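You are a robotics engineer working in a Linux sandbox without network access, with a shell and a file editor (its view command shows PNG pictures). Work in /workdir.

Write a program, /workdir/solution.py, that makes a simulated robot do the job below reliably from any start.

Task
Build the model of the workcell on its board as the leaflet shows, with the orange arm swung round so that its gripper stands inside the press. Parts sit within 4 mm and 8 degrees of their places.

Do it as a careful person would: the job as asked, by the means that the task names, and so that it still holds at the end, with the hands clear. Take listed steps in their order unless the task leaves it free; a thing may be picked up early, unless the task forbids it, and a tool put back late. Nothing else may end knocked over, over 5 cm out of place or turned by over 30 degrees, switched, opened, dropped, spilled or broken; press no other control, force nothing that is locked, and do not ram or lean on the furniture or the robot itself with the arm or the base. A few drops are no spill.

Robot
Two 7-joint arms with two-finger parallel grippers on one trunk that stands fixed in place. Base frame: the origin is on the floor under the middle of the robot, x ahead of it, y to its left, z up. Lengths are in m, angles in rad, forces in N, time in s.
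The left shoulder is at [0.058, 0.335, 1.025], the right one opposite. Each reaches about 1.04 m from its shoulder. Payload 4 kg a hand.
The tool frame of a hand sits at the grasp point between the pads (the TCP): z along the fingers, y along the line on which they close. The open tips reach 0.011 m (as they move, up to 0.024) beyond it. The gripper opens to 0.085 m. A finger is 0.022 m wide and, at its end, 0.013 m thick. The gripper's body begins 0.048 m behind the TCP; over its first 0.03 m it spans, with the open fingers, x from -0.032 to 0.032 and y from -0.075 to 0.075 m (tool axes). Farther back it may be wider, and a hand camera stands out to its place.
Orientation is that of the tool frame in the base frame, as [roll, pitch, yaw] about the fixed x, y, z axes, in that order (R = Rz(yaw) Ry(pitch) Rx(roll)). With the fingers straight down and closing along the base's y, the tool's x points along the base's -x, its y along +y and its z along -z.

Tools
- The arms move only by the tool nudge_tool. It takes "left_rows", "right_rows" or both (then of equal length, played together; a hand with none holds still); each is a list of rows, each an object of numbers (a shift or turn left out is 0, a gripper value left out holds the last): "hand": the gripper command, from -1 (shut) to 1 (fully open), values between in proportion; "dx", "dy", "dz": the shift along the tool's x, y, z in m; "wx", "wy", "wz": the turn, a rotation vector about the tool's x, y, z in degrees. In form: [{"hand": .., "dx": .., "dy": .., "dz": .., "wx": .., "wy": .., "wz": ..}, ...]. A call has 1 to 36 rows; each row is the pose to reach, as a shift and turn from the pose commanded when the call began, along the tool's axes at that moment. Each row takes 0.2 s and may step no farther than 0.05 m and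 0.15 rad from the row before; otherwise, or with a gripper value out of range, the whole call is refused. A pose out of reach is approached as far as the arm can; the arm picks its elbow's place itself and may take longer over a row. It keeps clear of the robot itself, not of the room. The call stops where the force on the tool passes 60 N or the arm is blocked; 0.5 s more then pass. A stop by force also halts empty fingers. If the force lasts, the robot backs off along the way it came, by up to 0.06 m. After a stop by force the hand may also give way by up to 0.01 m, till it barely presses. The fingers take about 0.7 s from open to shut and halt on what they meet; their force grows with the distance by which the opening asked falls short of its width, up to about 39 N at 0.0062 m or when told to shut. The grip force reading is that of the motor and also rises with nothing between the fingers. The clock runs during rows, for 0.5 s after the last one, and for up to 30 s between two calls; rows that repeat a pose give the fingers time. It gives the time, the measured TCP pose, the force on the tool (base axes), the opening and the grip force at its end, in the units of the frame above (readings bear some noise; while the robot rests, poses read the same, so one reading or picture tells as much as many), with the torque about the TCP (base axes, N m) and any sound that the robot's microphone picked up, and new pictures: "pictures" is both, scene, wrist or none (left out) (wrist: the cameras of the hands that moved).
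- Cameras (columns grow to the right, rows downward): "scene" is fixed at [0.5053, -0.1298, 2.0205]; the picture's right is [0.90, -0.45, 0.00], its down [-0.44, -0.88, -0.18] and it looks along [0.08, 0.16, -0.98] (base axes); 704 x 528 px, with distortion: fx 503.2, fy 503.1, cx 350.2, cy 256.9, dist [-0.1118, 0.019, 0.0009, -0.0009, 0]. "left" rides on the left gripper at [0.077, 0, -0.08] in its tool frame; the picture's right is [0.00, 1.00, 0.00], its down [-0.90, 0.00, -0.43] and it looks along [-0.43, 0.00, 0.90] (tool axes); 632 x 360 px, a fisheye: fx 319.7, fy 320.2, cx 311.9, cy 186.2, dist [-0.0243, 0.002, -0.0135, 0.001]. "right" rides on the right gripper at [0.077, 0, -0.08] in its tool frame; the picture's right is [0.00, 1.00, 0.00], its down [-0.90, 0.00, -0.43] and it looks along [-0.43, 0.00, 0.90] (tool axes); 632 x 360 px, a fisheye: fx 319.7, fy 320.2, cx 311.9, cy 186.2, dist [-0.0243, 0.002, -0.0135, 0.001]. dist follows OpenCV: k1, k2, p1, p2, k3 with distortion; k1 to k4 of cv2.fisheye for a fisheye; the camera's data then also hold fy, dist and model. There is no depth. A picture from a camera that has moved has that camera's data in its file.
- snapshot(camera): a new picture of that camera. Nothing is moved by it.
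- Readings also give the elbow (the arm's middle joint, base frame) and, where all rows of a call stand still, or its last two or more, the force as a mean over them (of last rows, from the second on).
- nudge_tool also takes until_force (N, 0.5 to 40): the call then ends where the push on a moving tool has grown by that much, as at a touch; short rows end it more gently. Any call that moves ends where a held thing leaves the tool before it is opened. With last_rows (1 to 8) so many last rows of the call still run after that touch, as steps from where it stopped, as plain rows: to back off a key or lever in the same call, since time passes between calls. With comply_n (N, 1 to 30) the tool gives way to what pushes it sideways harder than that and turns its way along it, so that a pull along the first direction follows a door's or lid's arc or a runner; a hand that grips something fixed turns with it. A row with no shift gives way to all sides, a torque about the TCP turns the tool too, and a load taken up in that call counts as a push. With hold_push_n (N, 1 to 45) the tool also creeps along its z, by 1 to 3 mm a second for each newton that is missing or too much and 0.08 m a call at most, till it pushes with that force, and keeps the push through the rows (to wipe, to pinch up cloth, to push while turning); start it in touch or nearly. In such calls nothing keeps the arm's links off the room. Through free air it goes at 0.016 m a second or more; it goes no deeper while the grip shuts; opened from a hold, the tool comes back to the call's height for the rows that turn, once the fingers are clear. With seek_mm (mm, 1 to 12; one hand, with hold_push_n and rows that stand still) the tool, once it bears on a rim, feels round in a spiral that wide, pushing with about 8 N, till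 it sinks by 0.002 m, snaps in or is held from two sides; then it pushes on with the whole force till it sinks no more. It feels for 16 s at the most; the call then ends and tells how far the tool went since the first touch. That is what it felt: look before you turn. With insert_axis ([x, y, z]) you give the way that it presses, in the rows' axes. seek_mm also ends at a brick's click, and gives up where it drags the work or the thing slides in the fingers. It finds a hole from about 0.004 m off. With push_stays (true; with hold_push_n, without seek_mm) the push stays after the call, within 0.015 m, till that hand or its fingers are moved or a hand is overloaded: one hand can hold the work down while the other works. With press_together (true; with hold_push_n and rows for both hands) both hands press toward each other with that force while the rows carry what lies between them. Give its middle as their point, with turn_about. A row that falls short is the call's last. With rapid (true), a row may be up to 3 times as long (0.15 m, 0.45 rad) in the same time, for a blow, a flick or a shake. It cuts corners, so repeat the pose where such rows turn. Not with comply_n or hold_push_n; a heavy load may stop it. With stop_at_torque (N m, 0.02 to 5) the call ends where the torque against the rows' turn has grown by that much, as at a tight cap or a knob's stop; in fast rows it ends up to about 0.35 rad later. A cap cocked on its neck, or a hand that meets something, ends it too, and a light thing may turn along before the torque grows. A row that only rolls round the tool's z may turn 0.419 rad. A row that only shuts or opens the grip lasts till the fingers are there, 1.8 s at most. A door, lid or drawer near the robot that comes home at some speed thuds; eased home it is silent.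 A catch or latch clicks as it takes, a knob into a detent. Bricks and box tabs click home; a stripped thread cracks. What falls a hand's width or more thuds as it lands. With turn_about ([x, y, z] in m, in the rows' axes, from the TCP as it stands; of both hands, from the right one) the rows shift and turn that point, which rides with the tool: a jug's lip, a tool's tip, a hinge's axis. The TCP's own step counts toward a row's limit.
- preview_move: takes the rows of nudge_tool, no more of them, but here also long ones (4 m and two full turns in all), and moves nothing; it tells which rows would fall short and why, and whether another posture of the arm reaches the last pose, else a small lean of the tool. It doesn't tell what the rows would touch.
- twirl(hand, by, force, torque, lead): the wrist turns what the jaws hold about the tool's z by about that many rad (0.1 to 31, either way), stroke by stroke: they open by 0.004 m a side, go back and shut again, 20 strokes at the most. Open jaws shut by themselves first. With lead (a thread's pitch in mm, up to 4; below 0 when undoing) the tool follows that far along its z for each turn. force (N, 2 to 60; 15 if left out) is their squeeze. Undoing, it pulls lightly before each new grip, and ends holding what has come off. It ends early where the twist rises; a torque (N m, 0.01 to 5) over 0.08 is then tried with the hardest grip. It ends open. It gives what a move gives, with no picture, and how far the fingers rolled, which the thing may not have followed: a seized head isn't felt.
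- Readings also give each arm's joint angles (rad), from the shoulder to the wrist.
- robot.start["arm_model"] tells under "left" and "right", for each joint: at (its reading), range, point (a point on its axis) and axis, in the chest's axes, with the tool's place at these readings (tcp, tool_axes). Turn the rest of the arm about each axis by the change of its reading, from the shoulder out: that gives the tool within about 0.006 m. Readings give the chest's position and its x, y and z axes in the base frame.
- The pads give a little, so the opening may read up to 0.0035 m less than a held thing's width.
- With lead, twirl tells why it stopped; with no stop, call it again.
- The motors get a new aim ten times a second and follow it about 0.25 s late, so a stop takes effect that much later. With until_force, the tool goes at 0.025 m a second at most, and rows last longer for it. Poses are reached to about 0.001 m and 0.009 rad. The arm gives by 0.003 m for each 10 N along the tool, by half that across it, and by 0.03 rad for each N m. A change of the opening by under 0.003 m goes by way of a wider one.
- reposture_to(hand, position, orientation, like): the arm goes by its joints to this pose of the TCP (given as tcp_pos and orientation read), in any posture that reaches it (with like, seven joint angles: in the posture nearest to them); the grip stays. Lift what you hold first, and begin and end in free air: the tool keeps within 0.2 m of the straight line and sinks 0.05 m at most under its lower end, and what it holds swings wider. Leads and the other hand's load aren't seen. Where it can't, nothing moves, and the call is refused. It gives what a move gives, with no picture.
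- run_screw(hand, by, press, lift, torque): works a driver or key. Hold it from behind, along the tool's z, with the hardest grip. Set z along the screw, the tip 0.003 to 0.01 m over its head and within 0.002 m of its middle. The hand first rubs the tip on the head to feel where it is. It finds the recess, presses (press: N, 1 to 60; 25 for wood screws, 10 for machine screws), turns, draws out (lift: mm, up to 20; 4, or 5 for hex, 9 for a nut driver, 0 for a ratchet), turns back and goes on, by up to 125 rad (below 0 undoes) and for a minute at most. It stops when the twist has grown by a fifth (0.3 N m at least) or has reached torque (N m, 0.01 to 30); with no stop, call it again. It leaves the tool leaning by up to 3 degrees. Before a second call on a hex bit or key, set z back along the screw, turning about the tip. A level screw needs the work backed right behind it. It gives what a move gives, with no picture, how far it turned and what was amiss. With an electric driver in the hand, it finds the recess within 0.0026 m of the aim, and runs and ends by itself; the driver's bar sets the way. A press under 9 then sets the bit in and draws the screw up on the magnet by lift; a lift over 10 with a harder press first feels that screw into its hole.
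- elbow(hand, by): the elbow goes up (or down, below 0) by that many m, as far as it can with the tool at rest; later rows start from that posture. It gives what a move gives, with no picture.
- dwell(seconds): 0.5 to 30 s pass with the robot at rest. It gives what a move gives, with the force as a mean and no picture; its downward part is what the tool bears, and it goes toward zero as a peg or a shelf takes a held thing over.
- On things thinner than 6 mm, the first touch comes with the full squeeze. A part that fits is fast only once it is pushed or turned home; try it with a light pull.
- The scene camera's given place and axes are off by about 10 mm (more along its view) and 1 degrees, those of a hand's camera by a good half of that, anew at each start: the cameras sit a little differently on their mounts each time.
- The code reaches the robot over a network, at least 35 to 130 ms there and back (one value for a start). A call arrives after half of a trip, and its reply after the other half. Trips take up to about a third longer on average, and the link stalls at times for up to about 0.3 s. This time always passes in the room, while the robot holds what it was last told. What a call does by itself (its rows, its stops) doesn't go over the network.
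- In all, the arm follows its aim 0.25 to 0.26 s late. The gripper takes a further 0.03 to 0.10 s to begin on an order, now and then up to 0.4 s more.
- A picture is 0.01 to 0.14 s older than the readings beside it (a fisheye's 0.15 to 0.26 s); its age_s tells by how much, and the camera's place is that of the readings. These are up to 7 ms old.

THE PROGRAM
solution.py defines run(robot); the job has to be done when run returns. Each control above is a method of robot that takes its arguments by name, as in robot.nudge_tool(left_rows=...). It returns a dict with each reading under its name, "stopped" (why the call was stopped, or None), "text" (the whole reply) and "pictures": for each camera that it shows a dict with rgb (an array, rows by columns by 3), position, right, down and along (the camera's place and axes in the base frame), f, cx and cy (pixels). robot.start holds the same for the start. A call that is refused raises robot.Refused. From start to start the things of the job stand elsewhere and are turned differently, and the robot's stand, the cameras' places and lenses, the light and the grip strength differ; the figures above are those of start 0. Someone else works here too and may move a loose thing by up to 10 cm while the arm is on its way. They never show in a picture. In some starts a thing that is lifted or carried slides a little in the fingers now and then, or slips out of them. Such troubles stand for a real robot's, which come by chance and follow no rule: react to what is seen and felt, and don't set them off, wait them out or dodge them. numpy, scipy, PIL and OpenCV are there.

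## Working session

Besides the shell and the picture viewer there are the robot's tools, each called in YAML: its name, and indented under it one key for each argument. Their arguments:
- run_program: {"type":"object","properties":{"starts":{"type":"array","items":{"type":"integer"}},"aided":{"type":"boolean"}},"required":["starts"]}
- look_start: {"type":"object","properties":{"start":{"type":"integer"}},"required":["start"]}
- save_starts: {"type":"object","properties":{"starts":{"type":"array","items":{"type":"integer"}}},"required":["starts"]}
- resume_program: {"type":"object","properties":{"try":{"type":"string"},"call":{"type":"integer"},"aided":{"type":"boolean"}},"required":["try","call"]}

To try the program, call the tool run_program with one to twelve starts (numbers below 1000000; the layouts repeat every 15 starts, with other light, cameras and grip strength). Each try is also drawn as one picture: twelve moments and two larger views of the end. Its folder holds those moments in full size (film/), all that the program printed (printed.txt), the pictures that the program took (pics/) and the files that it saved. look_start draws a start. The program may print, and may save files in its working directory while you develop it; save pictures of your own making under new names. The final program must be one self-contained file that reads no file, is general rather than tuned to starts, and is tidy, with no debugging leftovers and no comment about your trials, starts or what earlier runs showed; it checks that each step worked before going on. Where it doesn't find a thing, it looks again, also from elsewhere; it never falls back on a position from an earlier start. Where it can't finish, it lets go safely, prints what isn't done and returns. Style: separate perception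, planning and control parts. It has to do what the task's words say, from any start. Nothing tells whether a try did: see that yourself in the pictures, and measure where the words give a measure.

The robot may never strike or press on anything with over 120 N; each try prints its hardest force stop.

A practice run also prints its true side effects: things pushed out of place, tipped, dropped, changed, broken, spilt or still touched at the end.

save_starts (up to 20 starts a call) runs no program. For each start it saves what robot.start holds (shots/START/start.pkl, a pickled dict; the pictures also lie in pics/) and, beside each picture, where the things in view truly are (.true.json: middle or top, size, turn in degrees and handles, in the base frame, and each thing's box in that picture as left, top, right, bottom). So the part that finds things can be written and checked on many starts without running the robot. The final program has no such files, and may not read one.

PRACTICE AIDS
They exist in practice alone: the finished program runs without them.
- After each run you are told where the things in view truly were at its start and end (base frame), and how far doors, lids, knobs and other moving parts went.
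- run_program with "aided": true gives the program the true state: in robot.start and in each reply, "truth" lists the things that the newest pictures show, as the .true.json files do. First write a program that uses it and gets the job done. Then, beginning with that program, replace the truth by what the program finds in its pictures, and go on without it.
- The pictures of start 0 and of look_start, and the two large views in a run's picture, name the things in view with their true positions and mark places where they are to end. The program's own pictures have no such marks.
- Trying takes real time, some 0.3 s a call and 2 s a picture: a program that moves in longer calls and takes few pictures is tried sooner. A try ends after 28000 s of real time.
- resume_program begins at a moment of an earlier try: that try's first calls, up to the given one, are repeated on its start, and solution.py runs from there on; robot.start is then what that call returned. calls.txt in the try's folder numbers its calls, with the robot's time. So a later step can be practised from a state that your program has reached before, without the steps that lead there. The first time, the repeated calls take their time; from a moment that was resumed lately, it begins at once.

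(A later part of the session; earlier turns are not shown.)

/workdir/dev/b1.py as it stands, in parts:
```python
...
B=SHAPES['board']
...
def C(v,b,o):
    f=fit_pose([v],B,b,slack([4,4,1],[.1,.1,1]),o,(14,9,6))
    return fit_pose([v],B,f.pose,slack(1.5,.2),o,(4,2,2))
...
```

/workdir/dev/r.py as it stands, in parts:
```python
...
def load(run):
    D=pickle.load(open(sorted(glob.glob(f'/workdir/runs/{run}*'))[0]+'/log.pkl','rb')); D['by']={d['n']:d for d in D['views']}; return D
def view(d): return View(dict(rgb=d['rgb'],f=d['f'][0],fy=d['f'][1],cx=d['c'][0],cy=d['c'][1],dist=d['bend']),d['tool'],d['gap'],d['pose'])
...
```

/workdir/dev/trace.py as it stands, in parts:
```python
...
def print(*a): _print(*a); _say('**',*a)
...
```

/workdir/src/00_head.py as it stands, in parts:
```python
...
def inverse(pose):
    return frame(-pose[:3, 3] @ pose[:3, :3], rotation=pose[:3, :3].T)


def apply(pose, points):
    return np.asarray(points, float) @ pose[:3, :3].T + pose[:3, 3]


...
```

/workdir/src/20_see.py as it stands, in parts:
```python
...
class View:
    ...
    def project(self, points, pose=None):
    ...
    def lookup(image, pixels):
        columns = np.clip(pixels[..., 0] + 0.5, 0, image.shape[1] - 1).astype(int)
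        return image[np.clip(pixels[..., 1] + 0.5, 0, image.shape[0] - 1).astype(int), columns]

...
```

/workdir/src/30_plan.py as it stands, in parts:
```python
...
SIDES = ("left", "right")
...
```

```bash
cd /workdir && cat src/40_control.py
```

```text
# ======================================================================================
# Control
# ======================================================================================

class Trouble(Exception):
    """A step did not work out."""


class Arm:
    """One arm with its hand and camera."""

    def __init__(self, robot, side):
        self.robot, self.side, self.sign = robot, side, 1 if side == "left" else -1
        self._read(robot.start)
        picture = robot.start["pictures"][side]
        axes = Rotation.from_matrix(np.transpose([picture["right"], picture["down"], picture["along"]]))
        self.mount = inverse(self.tool) @ frame(picture["position"], rotation=axes.as_matrix())
        self.rest, self.parked = frame((0.42, self.sign * 0.45, 1.1), rotation=attitude(0)), False

    def _read(self, reply):
        rotation = Rotation.from_euler("xyz", reply[f"{self.side}_orientation"]).as_matrix()
        self.tool = frame(reply[f"{self.side}_tcp_pos"], rotation=rotation)
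        self.gap, self.stopped = reply[f"{self.side}_finger_gap"], reply["stopped"]
        self.joints = reply[f"{self.side}_joint angles"]
        roll = -self.sign * np.degrees(self.joints[6])
        self.heading = roll + wrap(heading_and_swing(self.tool)[0] - roll)

    def _play(self, start, poses, gap=None, **options):
        rows = []
        for pose in poses:
            local = inverse(start) @ pose
            values = np.r_[local[:3, 3], np.degrees(turn_of(local))].tolist()
            rows.append(dict(zip(("dx", "dy", "dz", "wx", "wy", "wz"), values)))
            if gap is not None:
                rows[-1]["hand"] = float(np.clip(2 * gap / WIDEST - 1, -1, 1))
        self.parked = False
        try:
            self._read(self.robot.nudge_tool(**{f"{self.side}_rows": rows}, **options))
        except self.robot.Refused as refusal:
            raise Trouble(str(refusal)) from refusal

    def move(self, path, pace=0.04, gap=None, **options):
        """Goes through some tool poses at a pace in metres a row. False if the robot stopped on the way."""
        path = [self.tool, *path]
        steps = [step_between(a, b) for a, b in zip(path, path[1:])]
        effort = np.cumsum([0] + [max(np.linalg.norm(step[:3]), np.linalg.norm(step[3:]) / 3.3, 1e-9) for step in steps])
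        poses = []
        for mark in np.interp(np.linspace(0, effort[-1], int(effort[-1] / pace) + 2), effort, np.arange(len(path))):
            index = min(int(mark), len(steps) - 1)
            poses.append(moved(path[index], steps[index] * (mark - index), path[index][:3, 3]))
        for first in range(0, len(poses) - 1, 22):
            self._play(poses[first], poses[first + 1:first + 23], gap, **options)
            if self.stopped:
                return False
        return True

    def _untwist(self):
        """If the wrist has flipped over, rises into free air and takes up the usual posture again."""
        if abs(self.joints[4]) < 2.3 and self.joints[5] > 0:
            return
        self.move([within_reach(self.side, shifted(self.tool, UP * max(1.03 - self.tool[2, 3], 0)))], 0.025)
        usual = [*self.robot.start[f"{self.side}_joint angles"][:6], 0.0]
        angles = Rotation.from_matrix(self.rest[:3, :3]).as_euler("xyz").tolist()
        with contextlib.suppress(self.robot.Refused):
            self._read(self.robot.reposture_to(
                hand=self.side, position=self.rest[:3, 3].tolist(), orientation=angles, like=usual))

    def travel(self, scene, end, points, pace=0.04, gap=None):
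        """Goes to a tool pose over the things on the bench."""
        for _ in range(2):
            self._untwist()
            for leg in route(scene, self.side, self.tool, self.heading, end, points):
                if not self.move(leg[1:], pace, gap):
                    raise Trouble(self.stopped)
            miss = step_between(self.tool, end)
            if np.linalg.norm(miss[:3]) < 8 * MM and np.linalg.norm(miss[3:]) < 0.045:
                return
        raise Trouble("the arm fell short")

    def set_gap(self, gap):
        self._play(self.tool, [self.tool], gap)

    def press(self, force, **options):
        """Pushes straight down while the tool stands still."""
        self._play(self.tool, [self.tool] * 6, hold_push_n=force, insert_axis=(-self.tool[2, :3]).tolist(), **options)

    def look(self):
        self._read(self.robot.dwell(seconds=0.5))
        picture = self.robot.snapshot(camera=self.side)["pictures"][self.side]
        return View(picture, self.tool, self.gap, self.tool @ self.mount)

    def park(self, scene):
        if not self.parked:
            self.travel(scene, self.rest, hand_points(WIDEST))
            self.parked = True


class Builder:
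    """Surveys the bench, then fits the parts one after the other and checks each."""

    ATTEMPTS = 12

    def __init__(self, robot):
        self.arms = {side: Arm(robot, side) for side in SIDES}
        self.scene, self.load, self.last_seen, self.dropped = None, None, {}, False

    def _other(self, side):
        return self.arms[SIDES[1 - SIDES.index(side)]]

    def _use(self, side):
        """One arm works at a time; the other waits aside."""
        self._other(side).park(self.scene)
        return self.arms[side]

    def _view(self, side, target, distance, heading=0, lean=25):
        arm = self._use(side)
        pose = lookout(self.scene, side, arm.mount, np.asarray(target), distance, heading, lean)
        arm.travel(self.scene, pose, hand_points(WIDEST), gap=WIDEST)
        return arm.look()

    # ---- finding things

    def _first_sight(self):
        """Looks along the bench till the board shows."""
        middle = BENCH.mean(0)
        for side, x, y in (("left", -0.08, 0.1), ("left", 0, 0.35), ("right", -0.08, -0.1), ("right", 0, -0.35)):
            view = self._view(side, middle + [x, y, 0], 0.35)
            fit = find_board(view)
            if fit:
                return side, view, fit
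        raise Trouble("the board was not found")

    def _sweep(self, side, centre):
        """Views of one arm's half of the bench, from above."""
        sign = self.arms[side].sign
        return [self._view(side, centre + [x, sign * y, 0], 0.32) for x, y in ((-0.1, 0.29), (0.02, 0.42), (0.18, 0.3))]

    def survey(self):
        """Finds the board, calibrates both cameras on it and finds the parts."""
        side, view, first = self._first_sight()
        centre, taken = first.pose[:3, 3], [(side, view)]
        for side in sorted(SIDES, key=lambda other: other != side):
            sign = self.arms[side].sign
            views = [self._view(side, centre + [0, sign * 0.08, 0], 0.35)] if side != taken[0][0] else []
            views += self._sweep(side, centre)
            views.append(self._view(side, centre + [0, sign * 0.05, 0], 0.3, -sign * 80, 55))
            views.append(self._view(side, centre + [0, sign * 0.07, 0], 0.26, sign * 80, -10))
            taken += [(side, view) for view in views]
        sightings = [(side, view, fit) for side, view in taken if (fit := find_board(view, first.pose))]
        board, mounts = calibrate(sightings, {side: arm.mount for side, arm in self.arms.items()})
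        for side, view in taken:
            self.arms[side].mount, view.pose = mounts[side], view.tool @ mounts[side]
        self.scene = Scene(board)
        self.scene.find_all([view for _, view in taken])

    def _lose(self, name, place=None):
        pose = self.scene.poses.pop(name, None)
        self.scene.fitted.discard(name)
        self.last_seen[name] = apply(pose, shape_of(name).middle) if place is None else place

    def _views_around(self, centre):
        """Steadied views of a point on the board from four sides."""
        views = []
        for side in sorted(SIDES, key=lambda side: self.arms[side].parked):
            sign = self.arms[side].sign
            views += [self._view(side, centre + [0, sign * 0.06, 0], 0.3, -sign * heading, lean)
                      for heading, lean in ((80, 55), (0, 25))]
        for view in views:
            self.scene.steady(view)
        return views

    def _search(self, name):
        """Looks for a part in its goal and around where it was last seen, then all over the bench."""
        scene, centre, views = self.scene, self.scene.poses["board"][:3, 3], []
        if name in self.last_seen:
            near = np.r_[self.last_seen[name][:2], scene.table]
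            if scene.at_goal(name, near):
                scene.check(name, self._views_around(scene.goal(name)[:3, 3]))
            side = "left" if near[1] > 0 else "right"
            for x, y in ((-0.06, -0.05), (0.05, 0.05), (0.08, -0.08), (-0.08, 0.08)):
                if name in scene.poses:
                    return
                views.append(self._view(side, near + [x, y, 0], 0.32))
                scene.steady(views[-1])
                if len(views) % 2 == 0 and scene.find(name, Relief(views, near[:2] - 0.16, near[:2] + 0.16, 0.12), True):
                    return
        for side in SIDES:
            views += self._sweep(side, centre)
            views += [self._view(side, centre + [x, self.arms[side].sign * 0.08, 0], 0.32) for x in (-0.07, 0.12)]
        if not scene.find(name, Relief(views, *BENCH[:, :2], 0.12, 3 * MM), True):
            raise Trouble(f"the {name} was not found")

    def _watch(self, view, load=()):
        """Takes note of loose parts that are no longer where they were."""
        gone = self.scene.gone(view, load)
        for name in gone:
            self._lose(name)
        return gone

    def inspect(self):
        """Looks at the model from all sides. Parts that are out of place count as loose again."""
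        scene, self.dropped = self.scene, False
        views = self._views_around(scene.poses["board"][:3, 3] + 0.05 * UP)
        for name in scene.unsettled(views):
            if not (scene.at_goal(name, scene.poses[name][:3, 3]) and scene.check(name, views)):
                print(f"{name}: it is out of place")
                scene.fitted.discard(name)

    # ---- one carry

    def _take(self, arm, transfer):
        scene, name, grip, shape = self.scene, transfer.name, transfer.grip, shape_of(transfer.name)
        for _ in range(3):
            pose = scene.poses[name]
            back = backed_off(transfer.aligned(pose) @ grip.pose, shape, pose)
            arm.travel(scene, within_reach(arm.side, back), hand_points(round(transfer.opening, 3)), gap=transfer.opening)
            view = arm.look()
            if gone := self._watch(view):
                raise Trouble(f"not where it was: {', '.join(gone)}")
            fit = scene.refit(name, [view], slack([3, 3, 0.5], [0.2, 0.2, 3]), (10, 6, 4, 2, 2))
            if fit.support < 0.45:
                self._lose(name)
                raise Trouble("it does not show where it was")
            scene.poses[name] = fit.pose
            if np.linalg.norm(apply(fit.pose, grip.spot) - apply(pose, grip.spot)) < 5 * MM:
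                break
        pose = transfer.aligned(scene.poses[name])
        tool = pose @ grip.pose
        back = shifted(tool, way_back(tool) * (arm.tool - tool)[2, 3] / way_back(tool)[2])
        if not arm.move([within_reach(arm.side, back), tool], 0.02, until_force=7):
            arm.move([back], 0.02)
            self._lose(name)
            raise Trouble("the fingers met something")
        arm.set_gap(0)
        load = Load(name, arm.look(), pose, scene.things(name))
        if abs(arm.gap - grip.width) > min(5 * MM, 0.6 * grip.width) or load.support < 0.4:
            arm.set_gap(transfer.opening)
            arm.move([back], 0.02)
            self._lose(name)
            raise Trouble("the grip missed")
        self.load, scene.held = load, name
        del scene.poses[name]

    def _held(self, arm):
        """The load's pose in the tool frame."""
        return self.load.seen_from(arm.mount)

    def _carry(self, arm, pose):
        held = self._held(arm)
        points = np.vstack([hand_points(round(arm.gap, 3)), apply(held, self.load.shape.face_points)])
        self._use(arm.side).travel(self.scene, within_reach(arm.side, pose @ inverse(held)), points, 0.025)

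    def _witness(self, arm, transfer):
        """A hand sees a fence only edge-on. Brings the other to look on then, and gives that arm."""
        if kind_of(transfer.name) != "fence" or not transfer.final:
            return None
        other = self._other(arm.side)
        target = transfer.goal[:3, 3] + [-0.2, other.sign * 0.02, 0.03]
        pose = lookout(self.scene, other.side, other.mount, target, 0.26, -other.sign * 75, 35)
        other.travel(self.scene, pose, hand_points(WIDEST), gap=WIDEST)
        return other

    def _behold(self, arm, witness):
        """Steadied views of a hand and its witness, and the shapes and poses of that hand and its load."""
        views = [each.look() for each in (arm, witness) if each]
        load = [(self.load.shape, self.load.seen_from(views[0].pose))] if self.load else []
        for view in views:
            self.scene.steady(view, load)
        hand = views[0].pose @ inverse(arm.mount)
        return views, [(hand_shape(round(arm.gap, 3)), hand)] * bool(witness)

    def _measure(self, arm, transfer, witness):
        """The load's pose and its goal, as the newest pictures show them."""
        scene, name, load = self.scene, transfer.name, self.load
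        views, _ = self._behold(arm, witness)
        if kind_of(name) == "fence":
            found = not witness or load.follow_from_aside(*views, scene.things())
        else:
            found = load.follow(views[0])
        if not found or arm.gap < transfer.grip.width / 2:
            raise Trouble("it is not in the hand as it was")
        pose, base = load.seen_from(views[0].pose), JOINTS[name].base
        if not transfer.final:
            return pose, transfer.goal
        if base != "board":
            loose = base == "forearm"
            stiffness = slack([1.5, 1.5, 0.5], [0.2, 0.2, 1.5]) if loose else slack([0.5, 0.5, 0.3], [0.1, 0.1, 1])
            fit = scene.refit(base, views, stiffness, (5, 3, 2, 2), [(load.shape, pose)])
            if fit.support > 0.5:
                scene.poses[base] = fit.pose
        return pose, scene.nearest_goal(name, pose)

    def _line_up(self, arm, transfer, witness, height, turn=0.0, tolerance=1.3 * MM):
        """Brings the load to a height above its goal. Gives the tool pose that would seat it."""
        for look in range(5):
            pose, goal = self._measure(arm, transfer, witness)
            step = step_between(pose, turned(goal, turn, goal[:3, 3]))
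            if np.linalg.norm(step[3:5]) < np.radians(0.6):
                step[3:5] = 0
            seated = moved(arm.tool, step, pose[:3, 3])
            errors = np.linalg.norm(step[:2]) + self.load.shape.radius * np.linalg.norm(step[3:]) / 2
            if look == 4 or (errors < tolerance and abs(step[2] + height) < 3 * MM):
                break
            above = shifted(seated, UP * max(-step[2], height + 3 * MM))
            if not arm.move([above, shifted(seated, UP * height)], 0.003):
                raise Trouble(arm.stopped)
        return seated

    def _push_in(self, arm, seated, depth, seek):
        """Lowers the load and presses on it; on a rim it may feel for the way in. True if it went in."""
        arm.move([shifted(seated, UP * (depth + 1.5 * MM)), shifted(seated, -2 * MM * UP)], 0.002, until_force=4)
        for options in [{}] + [{"seek_mm": 3}] * seek:
            if arm.gap > 1.5 * MM:
                arm.press(5, **options)
                if arm.tool[2, 3] - seated[2, 3] < depth / 2:
                    return True
        return False

    def _slip_on(self, arm, seated, depth):
        """Lowers the gripper onto its peg and jiggles it home. True if it went on.

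        Under a push the peg yields down and forward, so the socket starts ahead of it, and a miss is seen, not felt."""
        def follow(*way):
            inward = -self.scene.outward()
            path = [shifted(seated, (inward * ahead + UP * height) * MM) for ahead, height in way]
            return arm.move(path, 0.0013, until_force=4)

        follow((2.2, depth / MM + 1), (2.2, 4), (0.8, 2))
        if not self.load.shows_peg(arm.look()):
            return False
        for _ in range(2):
            if follow((2.5, -2), (-1.5, -3.5), (2, -3.5), (0, -3)):
                break
        return True

    def _insert(self, arm, transfer, witness):
        """Puts the load into its place; where it catches, lifts it and lines it up anew."""
        name, depth = transfer.name, JOINTS[transfer.name].depth * MM
        for number, twist in enumerate(np.degrees(np.array([0, 0, 1, -1, 2, -2]) * 0.7 * MM / self.load.shape.radius)):
            seated = self._line_up(arm, transfer, witness, depth + 3 * MM, twist)
            if name == "gripper":
                entered = self._slip_on(arm, seated, depth)
            else:
                entered = self._push_in(arm, seated, depth, seek=number > 0)
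            if arm.gap < transfer.grip.width / 2:
                raise Trouble("it has left the hand")
            if entered:
                return
            if not arm.move([shifted(arm.tool, UP * (seated[2, 3] + depth + 8 * MM - arm.tool[2, 3]))], 0.005):
                raise Trouble(arm.stopped)
        raise Trouble("it does not go in")

    def _swing(self, arm):
        """With the gripper on its peg and still in hand, swings the orange arm to the middle of the press."""
        aside = np.cross(UP, self.scene.outward())
        miss = (self.scene.poses["press"] - self.scene.goal("gripper"))[:3, 3] @ aside
        if abs(miss) > MM:
            arm.move([shifted(arm.tool, aside * miss)], 0.002, until_force=5)

    def _release(self, arm, grip, pose):
        arm.set_gap(release_gap(grip))
        name, self.load, self.scene.held = self.load.name, None, None
        self.scene.poses[name] = pose
        arm.move([within_reach(arm.side, backed_off(arm.tool, shape_of(name), pose))], 0.015)

    def _set_down(self, arm, grip, floor):
        """Lowers the load till it touches something or its underside is just below a height, and lets go."""
        lowest = apply(arm.tool @ self._held(arm), self.load.shape.corners)[:, 2].min()
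        arm.move([shifted(arm.tool, UP * (floor - 4 * MM - lowest))], 0.004, until_force=3)
        self._release(arm, grip, arm.tool @ self._held(arm))

    def _put(self, arm, transfer):
        scene, name = self.scene, transfer.name
        self._carry(arm, shifted(transfer.goal, UP * (14 + JOINTS[name].depth * transfer.final) * MM))
        witness = self._witness(arm, transfer)
        if not transfer.final:
            self._line_up(arm, transfer, witness, 12 * MM, tolerance=5 * MM)
            self._set_down(arm, transfer.grip, apply(transfer.goal, self.load.shape.corners)[:, 2].min())
            return
        self._insert(arm, transfer, witness)
        if name == "gripper":
            self._swing(arm)
        self._release(arm, transfer.grip, scene.nearest_goal(name, transfer.goal))
        if name == "gripper":
            views = self._views_around(transfer.goal[:3, 3])
            seated = scene.check("forearm", views) and scene.check(name, views)
        else:
            seated = scene.check(name, *self._behold(arm, witness))
        if not seated:
            self._lose(name, transfer.goal[:3, 3])
            raise Trouble("it does not show in its place")

    def _recover(self, arm, transfer):
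        """After a trouble: a part that is still held is put down, one that has slipped out is missing."""
        name = transfer.name
        if arm.gap > 1.5 * MM:
            try:
                self._carry(arm, shifted(Planner(self.scene, name).put_back(transfer), 25 * MM * UP))
            except Trouble as trouble:
                print(f"{name}: {trouble}")
        if arm.gap > 1.5 * MM:
            self._set_down(arm, transfer.grip, self.scene.table)
        else:
            self.load = self.scene.held = None
            self._lose(name, arm.tool[:3, 3])
            self.dropped = True
            arm.move([within_reach(arm.side, shifted(arm.tool, way_back(arm.tool) * 0.04))], 0.015)

    def _step(self, name, barred):
        """Finds what is missing, or else carries a part once."""
        scene = self.scene
        scene.catch_up()
        if missing := [other for other in JOINTS if other not in scene.poses]:
            return self._search(missing[0])
        if self.dropped and scene.fitted:
            return self.inspect()
        transfer = Planner(scene, name, barred).transfer()
        if transfer is None:
            self._lose(name)
            raise Trouble("no way to grip it was found")
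        arm = self._use(transfer.side)
        try:
            self._take(arm, transfer)
            self._put(arm, transfer)
        except Trouble:
            barred.append(transfer)
            if self.load:
                self._recover(arm, transfer)
            raise

    def build(self):
        """Works through the leaflet's steps till a last look finds all parts in place, or one part fails for good."""
        self.survey()
        tries, barred = collections.Counter(), collections.defaultdict(list)
        while True:
            if not self.undone():
                self.inspect()
            if not self.undone():
                return
            name = self.undone()[0]
            tries[name] += 1
            if tries[name] > self.ATTEMPTS:
                raise Trouble(f"the {name} could not be fitted")
            try:
                self._step(name, barred[name])
            except Trouble as trouble:
                print(f"{name}: {trouble}")

    def undone(self):
        return [name for name in JOINTS if not self.scene or name not in self.scene.fitted]

    def finish(self):
        """Takes both hands out of the way."""
        for arm in self.arms.values():
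            with contextlib.suppress(Trouble):
                arm.park(self.scene)


def run(robot):
    builder = Builder(robot)
    try:
        builder.build()
    except Trouble as trouble:
        print(f"Stopped: {trouble}")
    builder.finish()
    print(f"Not fitted: {', '.join(builder.undone())}" if builder.undone() else "The model is built.")
```

```bash
cd /workdir && cat dev/trace.py dev/r.py dev/b1.py dev/ed.py dev/build.sh dev/q1.py; cat dev/lib.py; ls dev runs
```

```text
import pickle as _pk, time as _tm, traceback as _tb
np.set_printoptions(suppress=True,precision=2,linewidth=220)
_T={'t':0,'n':0,'pic':0,'views':[],'j':[]}; _log=open('trace.txt','w'); _print=print
def _say(*a): _print(f"[{_T['n']:3d} {_T['t']:5.1f}]",*a,file=_log,flush=True)
def print(*a): _print(*a); _say('**',*a)
def _wrap(cls,name,after):
    old=getattr(cls,name)
    def new(self,*a,**k):
        r=old(self,*a,**k); after(self,r,*a,**k); return r
    setattr(cls,name,new)
class _Rob:
    def __init__(s,r): s.r=r; s.start=r.start; s.Refused=r.Refused
    def __getattr__(s,n):
        def f(**k):
            r=getattr(s.r,n)(**k); _T['n']+=1; _T['t']=r.get('t',_T['t']); _T['truth']=r.get('truth') or _T.get('truth')
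            side='left' if 'left_rows' in k else 'right'
            extra=[l for l in r['text'].split('\n') if l and not l.startswith(('left_','right_','chest','t:','truth')) and not l.startswith('done') and 'joints allow' not in l]
            if n=='nudge_tool' and (r['stopped'] or 'hold_push_n' in k or 'until_force' in k or any(w in ' '.join(extra) for w in ('reach','short','sound','click','thud'))):
                _say('  call',{a:b for a,b in k.items() if 'rows' not in a and 'axis' not in a},np.array(r[side+'_tcp_pos'])*1e3,'F',r[side+'_force'],'M',r[side+'_torque'],'gap',r[side+'_finger_gap'],' | '.join(extra).replace('the force on the tool changed by as much as was asked; the commanded pose now lies on the row\'s line, as far along as the tool got','touch').replace('; the commanded pose is now the measured one','')[:250])
            if n=='reposture_to': print('reposture',k['hand'])
            if n=='nudge_tool': _T['j'].append((_T['n'],side,*r[side+'_joint angles'],*r[side+'_tcp_pos'],*r[side+'_orientation']))
            return r
        return f
import weakref as _wr
def _keep(v):
    box=[v.pose]; _boxes[v]=box; return box
_boxes=_wr.WeakKeyDictionary()
def _setattr(s,k,v):
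    object.__setattr__(s,k,v)
    if k=='pose' and s in _boxes: _boxes[s][0]=v
View.__setattr__=_setattr
def _d(a,b): s=step_between(a,b); return np.r_[s[:3]*1e3,np.degrees(s[3:])]
def _look(s,v): _T['views'].append(dict(n=_T['n'],side=s.side,rgb=v.rgb,f=v.focal,c=v.centre,bend=v.bend,tool=v.tool,gap=v.gap,view=_keep(v),truth=_T.get('truth'),poses=dict(_B.scene.poses) if _B.scene else None,load=(_B.load.name,_B.load.place) if _B.load else None))
_wrap(Arm,'look',_look)
_fp=fit_pose
def fit_pose(views,shape,pose,*a,**k):
    f=_fp(views,shape,pose,*a,**k); import sys; who=sys._getframe(1).f_code.co_name; who2=sys._getframe(2).f_code.co_name
    if (who=='check' and len(a[-1])==4) or (who=='follow_from_aside' and len(a[-1])==3) or who=='unsettled' or (who=='refit' and who2!='gone'): _say('  fit',who,who2,[n for n in SHAPES if SHAPES[n] is shape][0],f'{f.support:.2f}/{f.count}',_d(pose,f.pose))
    return f
_wrap(Load,'__init__',lambda s,r,name,view,exp,o:_say('load',name,f'{s.support:.2f} gap {view.gap*1e3:.1f}',_d(exp,s.seen_from(view.pose)),'in tool',(inverse(view.tool)@s.seen_from(view.pose))[:3,3]*1e3))
_N={'model press':'press','model press crown':'crown','model cabinet':'cabinet','model vat':'vat','model conveyor':'conveyor','model fence':'fence','model pedestal':'pedestal','orange model arm':'arm','orange model forearm':'forearm','model gripper':'gripper'}
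def _err(name,P):
    m=apply(P,shape_of(name).middle); c=[t for t in _T.get('truth') or () if _N.get(t['name'])==kind_of(name)]
    if not c: return ''
    t=min(c,key=lambda t:np.linalg.norm(m-t['centre'])); return f"ERR {(m-t['centre'])*1e3} tilt {tilt_of(P):.1f}/{t['tilt']}"
_wrap(Builder,'_measure',lambda s,r,arm,t,w:_say(' measure',_d(r[1],r[0]),_err(t.name,r[0])))
_fo=Load.follow
def _follow(s,v):
    a=s.seen_from(v.pose); r=_fo(s,v); d=_d(a,s.seen_from(v.pose))
    if not r or np.abs(d).max()>1e-6: print(s.name,'SLID' if r else 'no marks',d)
    return r
Load.follow=_follow
_ck=Scene.check
def _check(s,n,views,*a):
    r=_ck(s,n,views,*a); _say('check',n,r,len(views),*((_d(s.nearest_goal(n,s.poses[n]),s.poses[n]),_err(n,s.poses[n])) if n in s.poses else ())); return r
Scene.check=_check
_wrap(Builder,'_line_up',lambda s,r,*a,**k:_say(' seated tool',r[:3,3]*1e3))
_wrap(Builder,'survey',lambda s,r:_say('survey',{n:(p[:3,3]*1e3).round(1).tolist()+[round(float(yaw_of(p)),1)] for n,p in s.scene.poses.items()}))
_wrap(Scene,'find',lambda s,r,n,rel,fallen=False:fallen and _say('find',n,r,*((s.poses[n][:3,3]*1e3,s.poses[n][:3,2],yaw_of(s.poses[n]),_err(n,s.poses[n])) if r else ())))
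def _plan(s,t):
    if t is None: return _say('plan none')
    P=s.scene.poses[s.name]; a=t.aligned(P)@t.grip.pose; b=t.goal@t.grip.pose; d=lambda T:np.linalg.norm(T[:3,3]-HAND*T[:3,2]-SHOULDERS[t.side])*1e3
    _say('PLAN',s.name,t.side,f"c{t.cost:.1f} w{t.grip.width*1e3:.0f} s{t.grip.spot*1e3} tw{t.twist} lean{np.degrees(np.arccos(min(1,-a[2,2])))*np.sign(a[2,0]):.0f} h{heading_and_swing(a)[0]:.0f}>{heading_and_swing(b)[0]:.0f} r{d(a):.0f}>{d(b):.0f} final {t.final}")
_wrap(Planner,'transfer',_plan)
def _home(s,r,v):
    try: F,G=_tp('forearm'),_tp('gripper'); _say(' shows_peg',r,'true rel',(inverse(F@frame((-.093,0,.0042)))@G)[:3,3]*1e3,round(tilt_of(F)))
    except Exception: _say(' shows_peg',r)
_wrap(Load,'shows_peg',_home)
def _tp(name):
    t=[t for t in _T['truth'] if _N.get(t['name'])==name][0]
    return frame(t['centre'],t['yaw'],spin([0,-np.radians(t['tilt']),0]))@frame(-SHAPES[name].middle)
_st=Scene.steady
def _steady(s,v,*a):
    b=s.board_seen; p=v.pose; _st(s,v,*a)
    if v.pose is p: _say('  not steadied')
    if s.board_seen is not b: _say('** board moved',_d(b,s.board_seen))
Scene.steady=_steady
_bi=Builder.__init__
def _init(s,r):
    global _B; _B=s; _bi(s,r)
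Builder.__init__=_init
_run=run
def run(robot):
    try: _run(_Rob(robot))
    except Exception: print(_tb.format_exc()[-900:])
    finally:
        for d in _T['views']: d['pose']=d.pop('view')[0]
        _pk.dump(dict(views=_T['views'],joints=_T['j'],mounts={k:a.mount for k,a in _B.arms.items()}),open('log.pkl','wb')); _print('cpu',round(_tm.process_time()),'MB',__import__('resource').getrusage(0).ru_maxrss//1024)
from lib import *
def load(run):
    D=pickle.load(open(sorted(glob.glob(f'/workdir/runs/{run}*'))[0]+'/log.pkl','rb')); D['by']={d['n']:d for d in D['views']}; return D
def view(d): return View(dict(rgb=d['rgb'],f=d['f'][0],fy=d['f'][1],cx=d['c'][0],cy=d['c'][1],dist=d['bend']),d['tool'],d['gap'],d['pose'])
def show(d,z=1,names=None,lone=True,tag=None):
    v=view(d); items=[(shape_of(n),p) for n,p in (d['poses'] or {}).items() if n not in('board','leaflet') and (names is None or n in names)]
    if d['load']: items.append((shape_of(d['load'][0]),v.pose@d['load'][1]))
    return overlay(v,items,z=z,crop=False,lone=lone,tag=tag or str(d['n']))
def truth(d,word): return [(t['name'],t['centre'],t['size'],t['yaw'],t['tilt']) for t in d['truth'] or () if word in t['name']]
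if __name__=='__main__':
    D=load(sys.argv[1]); pack([show(D['by'][int(n)],z=float(sys.argv[2])) for n in sys.argv[3:]],W=1910)
def tp(d,name):
    t=[t for t in d['truth'] if NAMES.get(t['name'])==name][0]
    return frame(t['centre'],t['yaw'],spin([0,-np.radians(t['tilt']),0]))@frame(-SHAPES[name].middle)
from r import *
def scene_of(d):
    s=Scene(d['poses']['board']); s.poses=dict(d['poses']); return s
def steadied(run):
    D=load(run); M=D['mounts']
    for d in D['views']:
        if not d['poses']: continue
        v=view(d); raw=d['tool']@M[d['side']]
        if np.abs(raw-d['pose']).max()<1e-9 and not d['load']: continue
        v.pose=raw; s=scene_of(d); ld=[]
        if d['load'] and d['gap']<0.07: ld=[(shape_of(d['load'][0]),raw@d['load'][1])]
        yield d,v,s,ld
B=SHAPES['board']
def A(v,b,o): return fit_pose([v],B,b,slack(1.5,.2),o,(6,4,2,2))
def C(v,b,o):
    f=fit_pose([v],B,b,slack([4,4,1],[.1,.1,1]),o,(14,9,6))
    return fit_pose([v],B,f.pose,slack(1.5,.2),o,(4,2,2))
def S(v,b,o,R=0.03):
    st=stencils('board')[0]; rel=Relief([v],b[:2,3]-R,b[:2,3]+R,st.radius,3*MM)
    _,p=next(rel.search(st,[b[2,3]],yaw_of(b)+np.arange(-3,4)))
    return C(v,p,o)
if __name__=='__main__':
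  for run in sys.argv[1:]:
    out=[]; T=np.zeros(3)
    for d,v,s,ld in steadied(run):
        b=s.poses['board']; o=s.things()+ld; r=[]
        for k,F in enumerate((A,C,S)):
            t=time.time(); f=F(v,b,o); T[k]+=time.time()-t; r.append(f)
        if min(f.support for f in r)<0.8: out.append(f"{d['n']}/{r[0].count}:"+','.join(f"{f.support:.2f}({np.linalg.norm(step_between(b,f.pose)[:2])*1e3:.0f})" for f in r))
    print(run,T,' '.join(out))
def sub(p,a,b,n=1):
    p='/workdir/'+p; s=open(p).read(); assert s.count(a)>=1,(p,a); open(p,'w').write(s.replace(a,b,n))
def between(p,a,b,new):
    p='/workdir/'+p; s=open(p).read(); i=s.index(a); j=s.index(b,i) if b else len(s); open(p,'w').write(s[:i]+new+s[j:])
#!/bin/sh
cd /workdir && cat src/*.py "$@" > solution.py && python -c "import ast;ast.parse(open('solution.py').read())" && wc -l solution.py
from lib import *
def layout(k):
    T={}
    for f in glob.glob(f'/workdir/shots/{k}/pics/*.true.json'):
        d=json.load(open(f)); d=d if isinstance(d,list) else d['things']
        for t in d:
            if t['name']=='model leaflet': T['leaflet']=frame([*t['centre'][:2],0.74],t['yaw'])
            elif t['name'] in NAMES:
                n,P=truepose(t); P[2,3]=0.74; T[('left fence' if P[1,3]>0.1 else 'right fence') if n=='fence' else n]=P
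    S=Scene(frame([0.685,0.11,0.754],-90)); T.pop('board',0); S.poses.update(T); S.spots=[np.r_[apply(p,s.middle)[:2],S.table] for s,p in S.things('leaflet')]; return S
def describe(t,start):
    tool=turned(start,t.twist,apply(start,t.grip.spot))@t.grip.pose; end=t.goal@t.grip.pose
    d=lambda T:np.linalg.norm(T[:3,3]-HAND*T[:3,2]-SHOULDERS[t.side])*1e3
    return f"{t.side[0]} c{t.cost:.1f} w{t.grip.width*1e3:.0f} s{(t.grip.spot*1e3).round().astype(int).tolist()} tw{t.twist} lean{np.degrees(np.arccos(-tool[2,2]))*np.sign(tool[2,0]):.0f} h{heading_and_swing(tool)[0]:.0f}>{heading_and_swing(end)[0]:.0f} r{d(tool):.0f}>{d(end):.0f}"+('' if t.final else ' STAGE')+(' FLIP' if t.final and abs(wrap(yaw_of(t.goal)+90))>20 else '')
if __name__=='__main__':
  for k in map(int,sys.argv[1:]):
    S=layout(k); print('layout',k,[n for n in JOINTS if n not in S.poses])
    for n in JOINTS:
        if n not in S.poses: S.poses[n]=S.goal(n); S.fitted.add(n); continue
        for leg in range(3):
            t0=time.time(); t=Planner(S,n).transfer()
            if not t: print('  ',n,'NONE',S.poses[n][:2,3],yaw_of(S.poses[n])); break
            print('  ',n.ljust(11),f'{time.time()-t0:4.1f}s',describe(t,S.poses[n]),flush=True); S.poses[n]=t.goal
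            if t.final: break
        S.poses[n]=S.goal(n); S.fitted.add(n)
import glob,json,pickle,sys,time
from PIL import Image,ImageDraw
for _f in sorted(glob.glob('/workdir/src/*.py')): exec(compile(open(_f).read(),_f,'exec'))
np.set_printoptions(suppress=True,precision=2,linewidth=200)
_NOM=frame([0.077,0,-0.08],rotation=np.array([[0,1,0],[-0.903,0,-0.4296],[-0.4296,0,0.903]]).T)
X0=dict(left=[-0.3,0,-9.2,-19.5,-0.5,-1.8],right=[5.8,1.2,3.2,-0.7,2.8,-1.3])
def mkview(p,side,gap=0.085):
    R=Rotation.from_matrix(np.array([p['right'],p['down'],p['along']]).T).as_matrix(); T=frame(p['position'],rotation=R); x=np.array(X0[side])*1e-3
    return View(p,T@inverse(_NOM),gap,T@frame(x[:3],rotation=spin(x[3:])))
def pic(n,side,run='005_start2'):
    f=f'/workdir/runs/{run}/pics/{n:03d}_{side}'; p=json.load(open(f+'.json')); p['rgb']=np.array(Image.open(f+'.png').convert('RGB')); return mkview(p,side)
NAMES={'model press':'press','model press crown':'crown','model cabinet':'cabinet','model vat':'vat','model conveyor':'conveyor','model fence':'fence','model pedestal':'pedestal','orange model arm':'arm','orange model forearm':'forearm','model gripper':'gripper','layout board':'board','model leaflet':'leaflet'}
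def truepose(t):
    n=NAMES[t['name']]; T=frame(t['centre'],t['yaw']); return n,T@frame(-SHAPES[n].middle)
def overlay(view,items,z=3,pad=12,crop=True,lone=False,tag='',gain=1.0,maxw=None):
    os=[edges_of(view,s,T,[o for o in items if o[1] is not T],lone) for s,T in items]
    px=np.vstack([o.pixels for o in os]) if crop else np.zeros((0,2))
    if len(px): lo=np.maximum(px.min(0)-pad,0).astype(int); hi=np.minimum(px.max(0)+pad,[632,360]).astype(int)
    else: lo=np.array([0,0]); hi=np.array([632,360])
    if maxw: z=maxw/max(hi-lo)
    im=cv2.resize(view.rgb[lo[1]:hi[1],lo[0]:hi[0]],None,fx=z,fy=z,interpolation=cv2.INTER_CUBIC); im=(255*(im/255.)**(1/gain)).astype(np.uint8)
    for o in os:
        off,w=o.match(2)
        for p,a,b in zip((o.pixels-lo+.5)*z-.5,off,w):
            cv2.circle(im,tuple((p*16).astype(int)),14,(0,255,0) if abs(a)<.8 and b>.1 else (255,0,255),-1,cv2.LINE_AA,4)
    cv2.putText(im,tag,(3,12),0,0.45,(255,255,0),1,cv2.LINE_AA); return im
def pack(ims,out='/workdir/v/a.png',W=1900):
    x=y=h=0; pl=[]
    for im in ims:
        if x+im.shape[1]>W: x=0;y+=h+4;h=0
        pl.append((x,y,im)); x+=im.shape[1]+4; h=max(h,im.shape[0])
    C=np.zeros((y+h,max(x+im.shape[1] for x,y,im in pl),3),np.uint8)
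    for x,y,im in pl: C[y:y+im.shape[0],x:x+im.shape[1]]=im
    Image.fromarray(C).save(out)
dev:
b1.py
b2.py
base.py
build.sh
c1.py
c2.py
c3.py
c4.pkl
c4.py
cam.py
dims.py
e1.py
e2.py
ed.py
lib.py
m1.py
m2.py
meas.py
p0.py
p1.py
p2.py
p3.py
p4.py
q1.py
q2.py
r.py
s1.py
s2.py
s3.py
s4.py
s5.py
s6.py
s7.py
s8.py
s9.py
sheet.py
subset.py
t1.py
t2.py
t3.py
t4.py
t5.py
t6.py
t7.py
t8.py
trace.py
u1.py
u2.py
u3.py
u4.py
u5.py
x1.py
x_a.py
x_base.py
x_survey.py

runs:
002_start1
003_start2
004_start2
005_start2
006_start2
007_start2
008_start2
009_start0
009_start1
009_start3
010_start4
010_start5
010_start6
010_start7
010_start8
010_start9
011_start0
011_start3
011_start5
012_start11
012_start12
012_start14
012_start19
012_start2
012_start9
013_start19
013_start2
013_start26
013_start31
013_start9
014_start9
015_start9
016_start19
017_start19
018_start19
018_start2
018_start33
018_start35
019_start2
019_start35
020_start2
020_start36
020_start37
020_start38
021_start40
021_start41
021_start42
021_start43
021_start44
021_start45
021_start46
```

```bash
cd /workdir && cp -r src src_bak021 && cd dev && cat > w1.py <<'E'
from b1 import *
for run in ['021_start%d'%k for k in range(40,47)]+['020_start36','020_start37']:
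    D=load(run); B=[d for d in D['views'] if d['poses']][0]['poses']['board']
    grid=np.array([(x,y,B[2,3]-0.014) for x in np.arange(0.55,1.0,0.01) for y in np.arange(-0.4,0.6,0.01)])
    grid=grid[(np.abs(apply(inverse(B),grid)[:,:2])>[0.22,0.135]).any(1)]
    for side in SIDES:
        rows=[];sv=[]
        for d in D['views']:
            if d['side']!=side: continue
            v=view(d); px=v.project(grid); ok=v.lookup(v.free,px)
            r,g,b=np.log(v.smooth+6).transpose(2,0,1); C=np.dstack([g,r-g,b-g])
            c=v.lookup(C,px[ok])
            if not d['poses']: sv.append(c); continue
            ref=np.median(np.vstack(sv),0)
            wood=v.free&(np.abs(C-ref)<[0.7,0.05,0.08]).all(2)
            rows.append([wood.mean(),*(np.median(C[wood],0) if wood.any() else [np.nan]*3)])
        R=np.array(rows); g=R[:,0]>0.02
        print(run,side,'ref',ref,'n',len(R),'few',(~g).sum(),'bright',np.percentile(R[g,1],[0,10,50,90,100]),'chroma sd',R[g,2:].std(0).round(3).tolist())
E
python w1.py
```

```text
021_start40 left ref [ 4.95  0.19 -0.29] n 42 few 0 bright [4.66 4.82 4.91 5.02 5.09] chroma sd [0.007, 0.012]
021_start40 right ref [ 4.95  0.18 -0.28] n 33 few 0 bright [4.65 4.72 4.95 5.02 5.08] chroma sd [0.01, 0.01]
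021_start41 left ref [ 4.88  0.25 -0.38] n 39 few 0 bright [4.54 4.74 4.84 4.92 4.99] chroma sd [0.008, 0.015]
021_start41 right ref [ 4.78  0.22 -0.33] n 64 few 1 bright [4.53 4.62 4.72 4.8  4.87] chroma sd [0.007, 0.01]
021_start42 left ref [ 4.94  0.16 -0.28] n 34 few 0 bright [4.78 4.82 4.91 5.03 5.07] chroma sd [0.005, 0.011]
021_start42 right ref [ 4.99  0.24 -0.32] n 53 few 0 bright [4.69 4.83 4.97 5.04 5.13] chroma sd [0.007, 0.009]
021_start43 left ref [ 5.15  0.2  -0.33] n 57 few 0 bright [4.95 5.01 5.14 5.22 5.26] chroma sd [0.01, 0.019]
021_start43 right ref [ 5.19  0.19 -0.31] n 87 few 0 bright [4.92 5.06 5.18 5.26 5.32] chroma sd [0.01, 0.013]
021_start44 left ref [ 4.94  0.17 -0.29] n 38 few 0 bright [4.8  4.84 4.93 5.   5.02] chroma sd [0.006, 0.017]
021_start44 right ref [ 5.13  0.14 -0.26] n 39 few 0 bright [4.76 4.82 5.05 5.16 5.21] chroma sd [0.009, 0.013]
021_start45 left ref [ 5.05  0.19 -0.36] n 55 few 0 bright [4.76 4.95 5.03 5.1  5.2 ] chroma sd [0.006, 0.009]
021_start45 right ref [ 4.91  0.25 -0.38] n 83 few 0 bright [4.66 4.77 4.94 5.   5.04] chroma sd [0.007, 0.007]
021_start46 left ref [ 5.21  0.19 -0.32] n 44 few 0 bright [4.95 5.11 5.19 5.26 5.27] chroma sd [0.01, 0.015]
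021_start46 right ref [ 5.17  0.2  -0.31] n 32 few 0 bright [4.97 5.05 5.18 5.26 5.29] chroma sd [0.009, 0.014]
020_start36 left ref [ 5.08  0.21 -0.37] n 32 few 0 bright [5.02 5.09 5.19 5.22 5.26] chroma sd [0.004, 0.008]
020_start36 right ref [ 5.02  0.17 -0.34] n 45 few 0 bright [4.82 4.93 5.08 5.14 5.19] chroma sd [0.003, 0.006]
020_start37 left ref [ 5.05  0.2  -0.3 ] n 137 few 0 bright [4.72 4.94 5.01 5.09 5.13] chroma sd [0.005, 0.01]
020_start37 right ref [ 5.02  0.18 -0.33] n 126 few 0 bright [4.89 4.97 5.06 5.12 5.16] chroma sd [0.003, 0.01]
```

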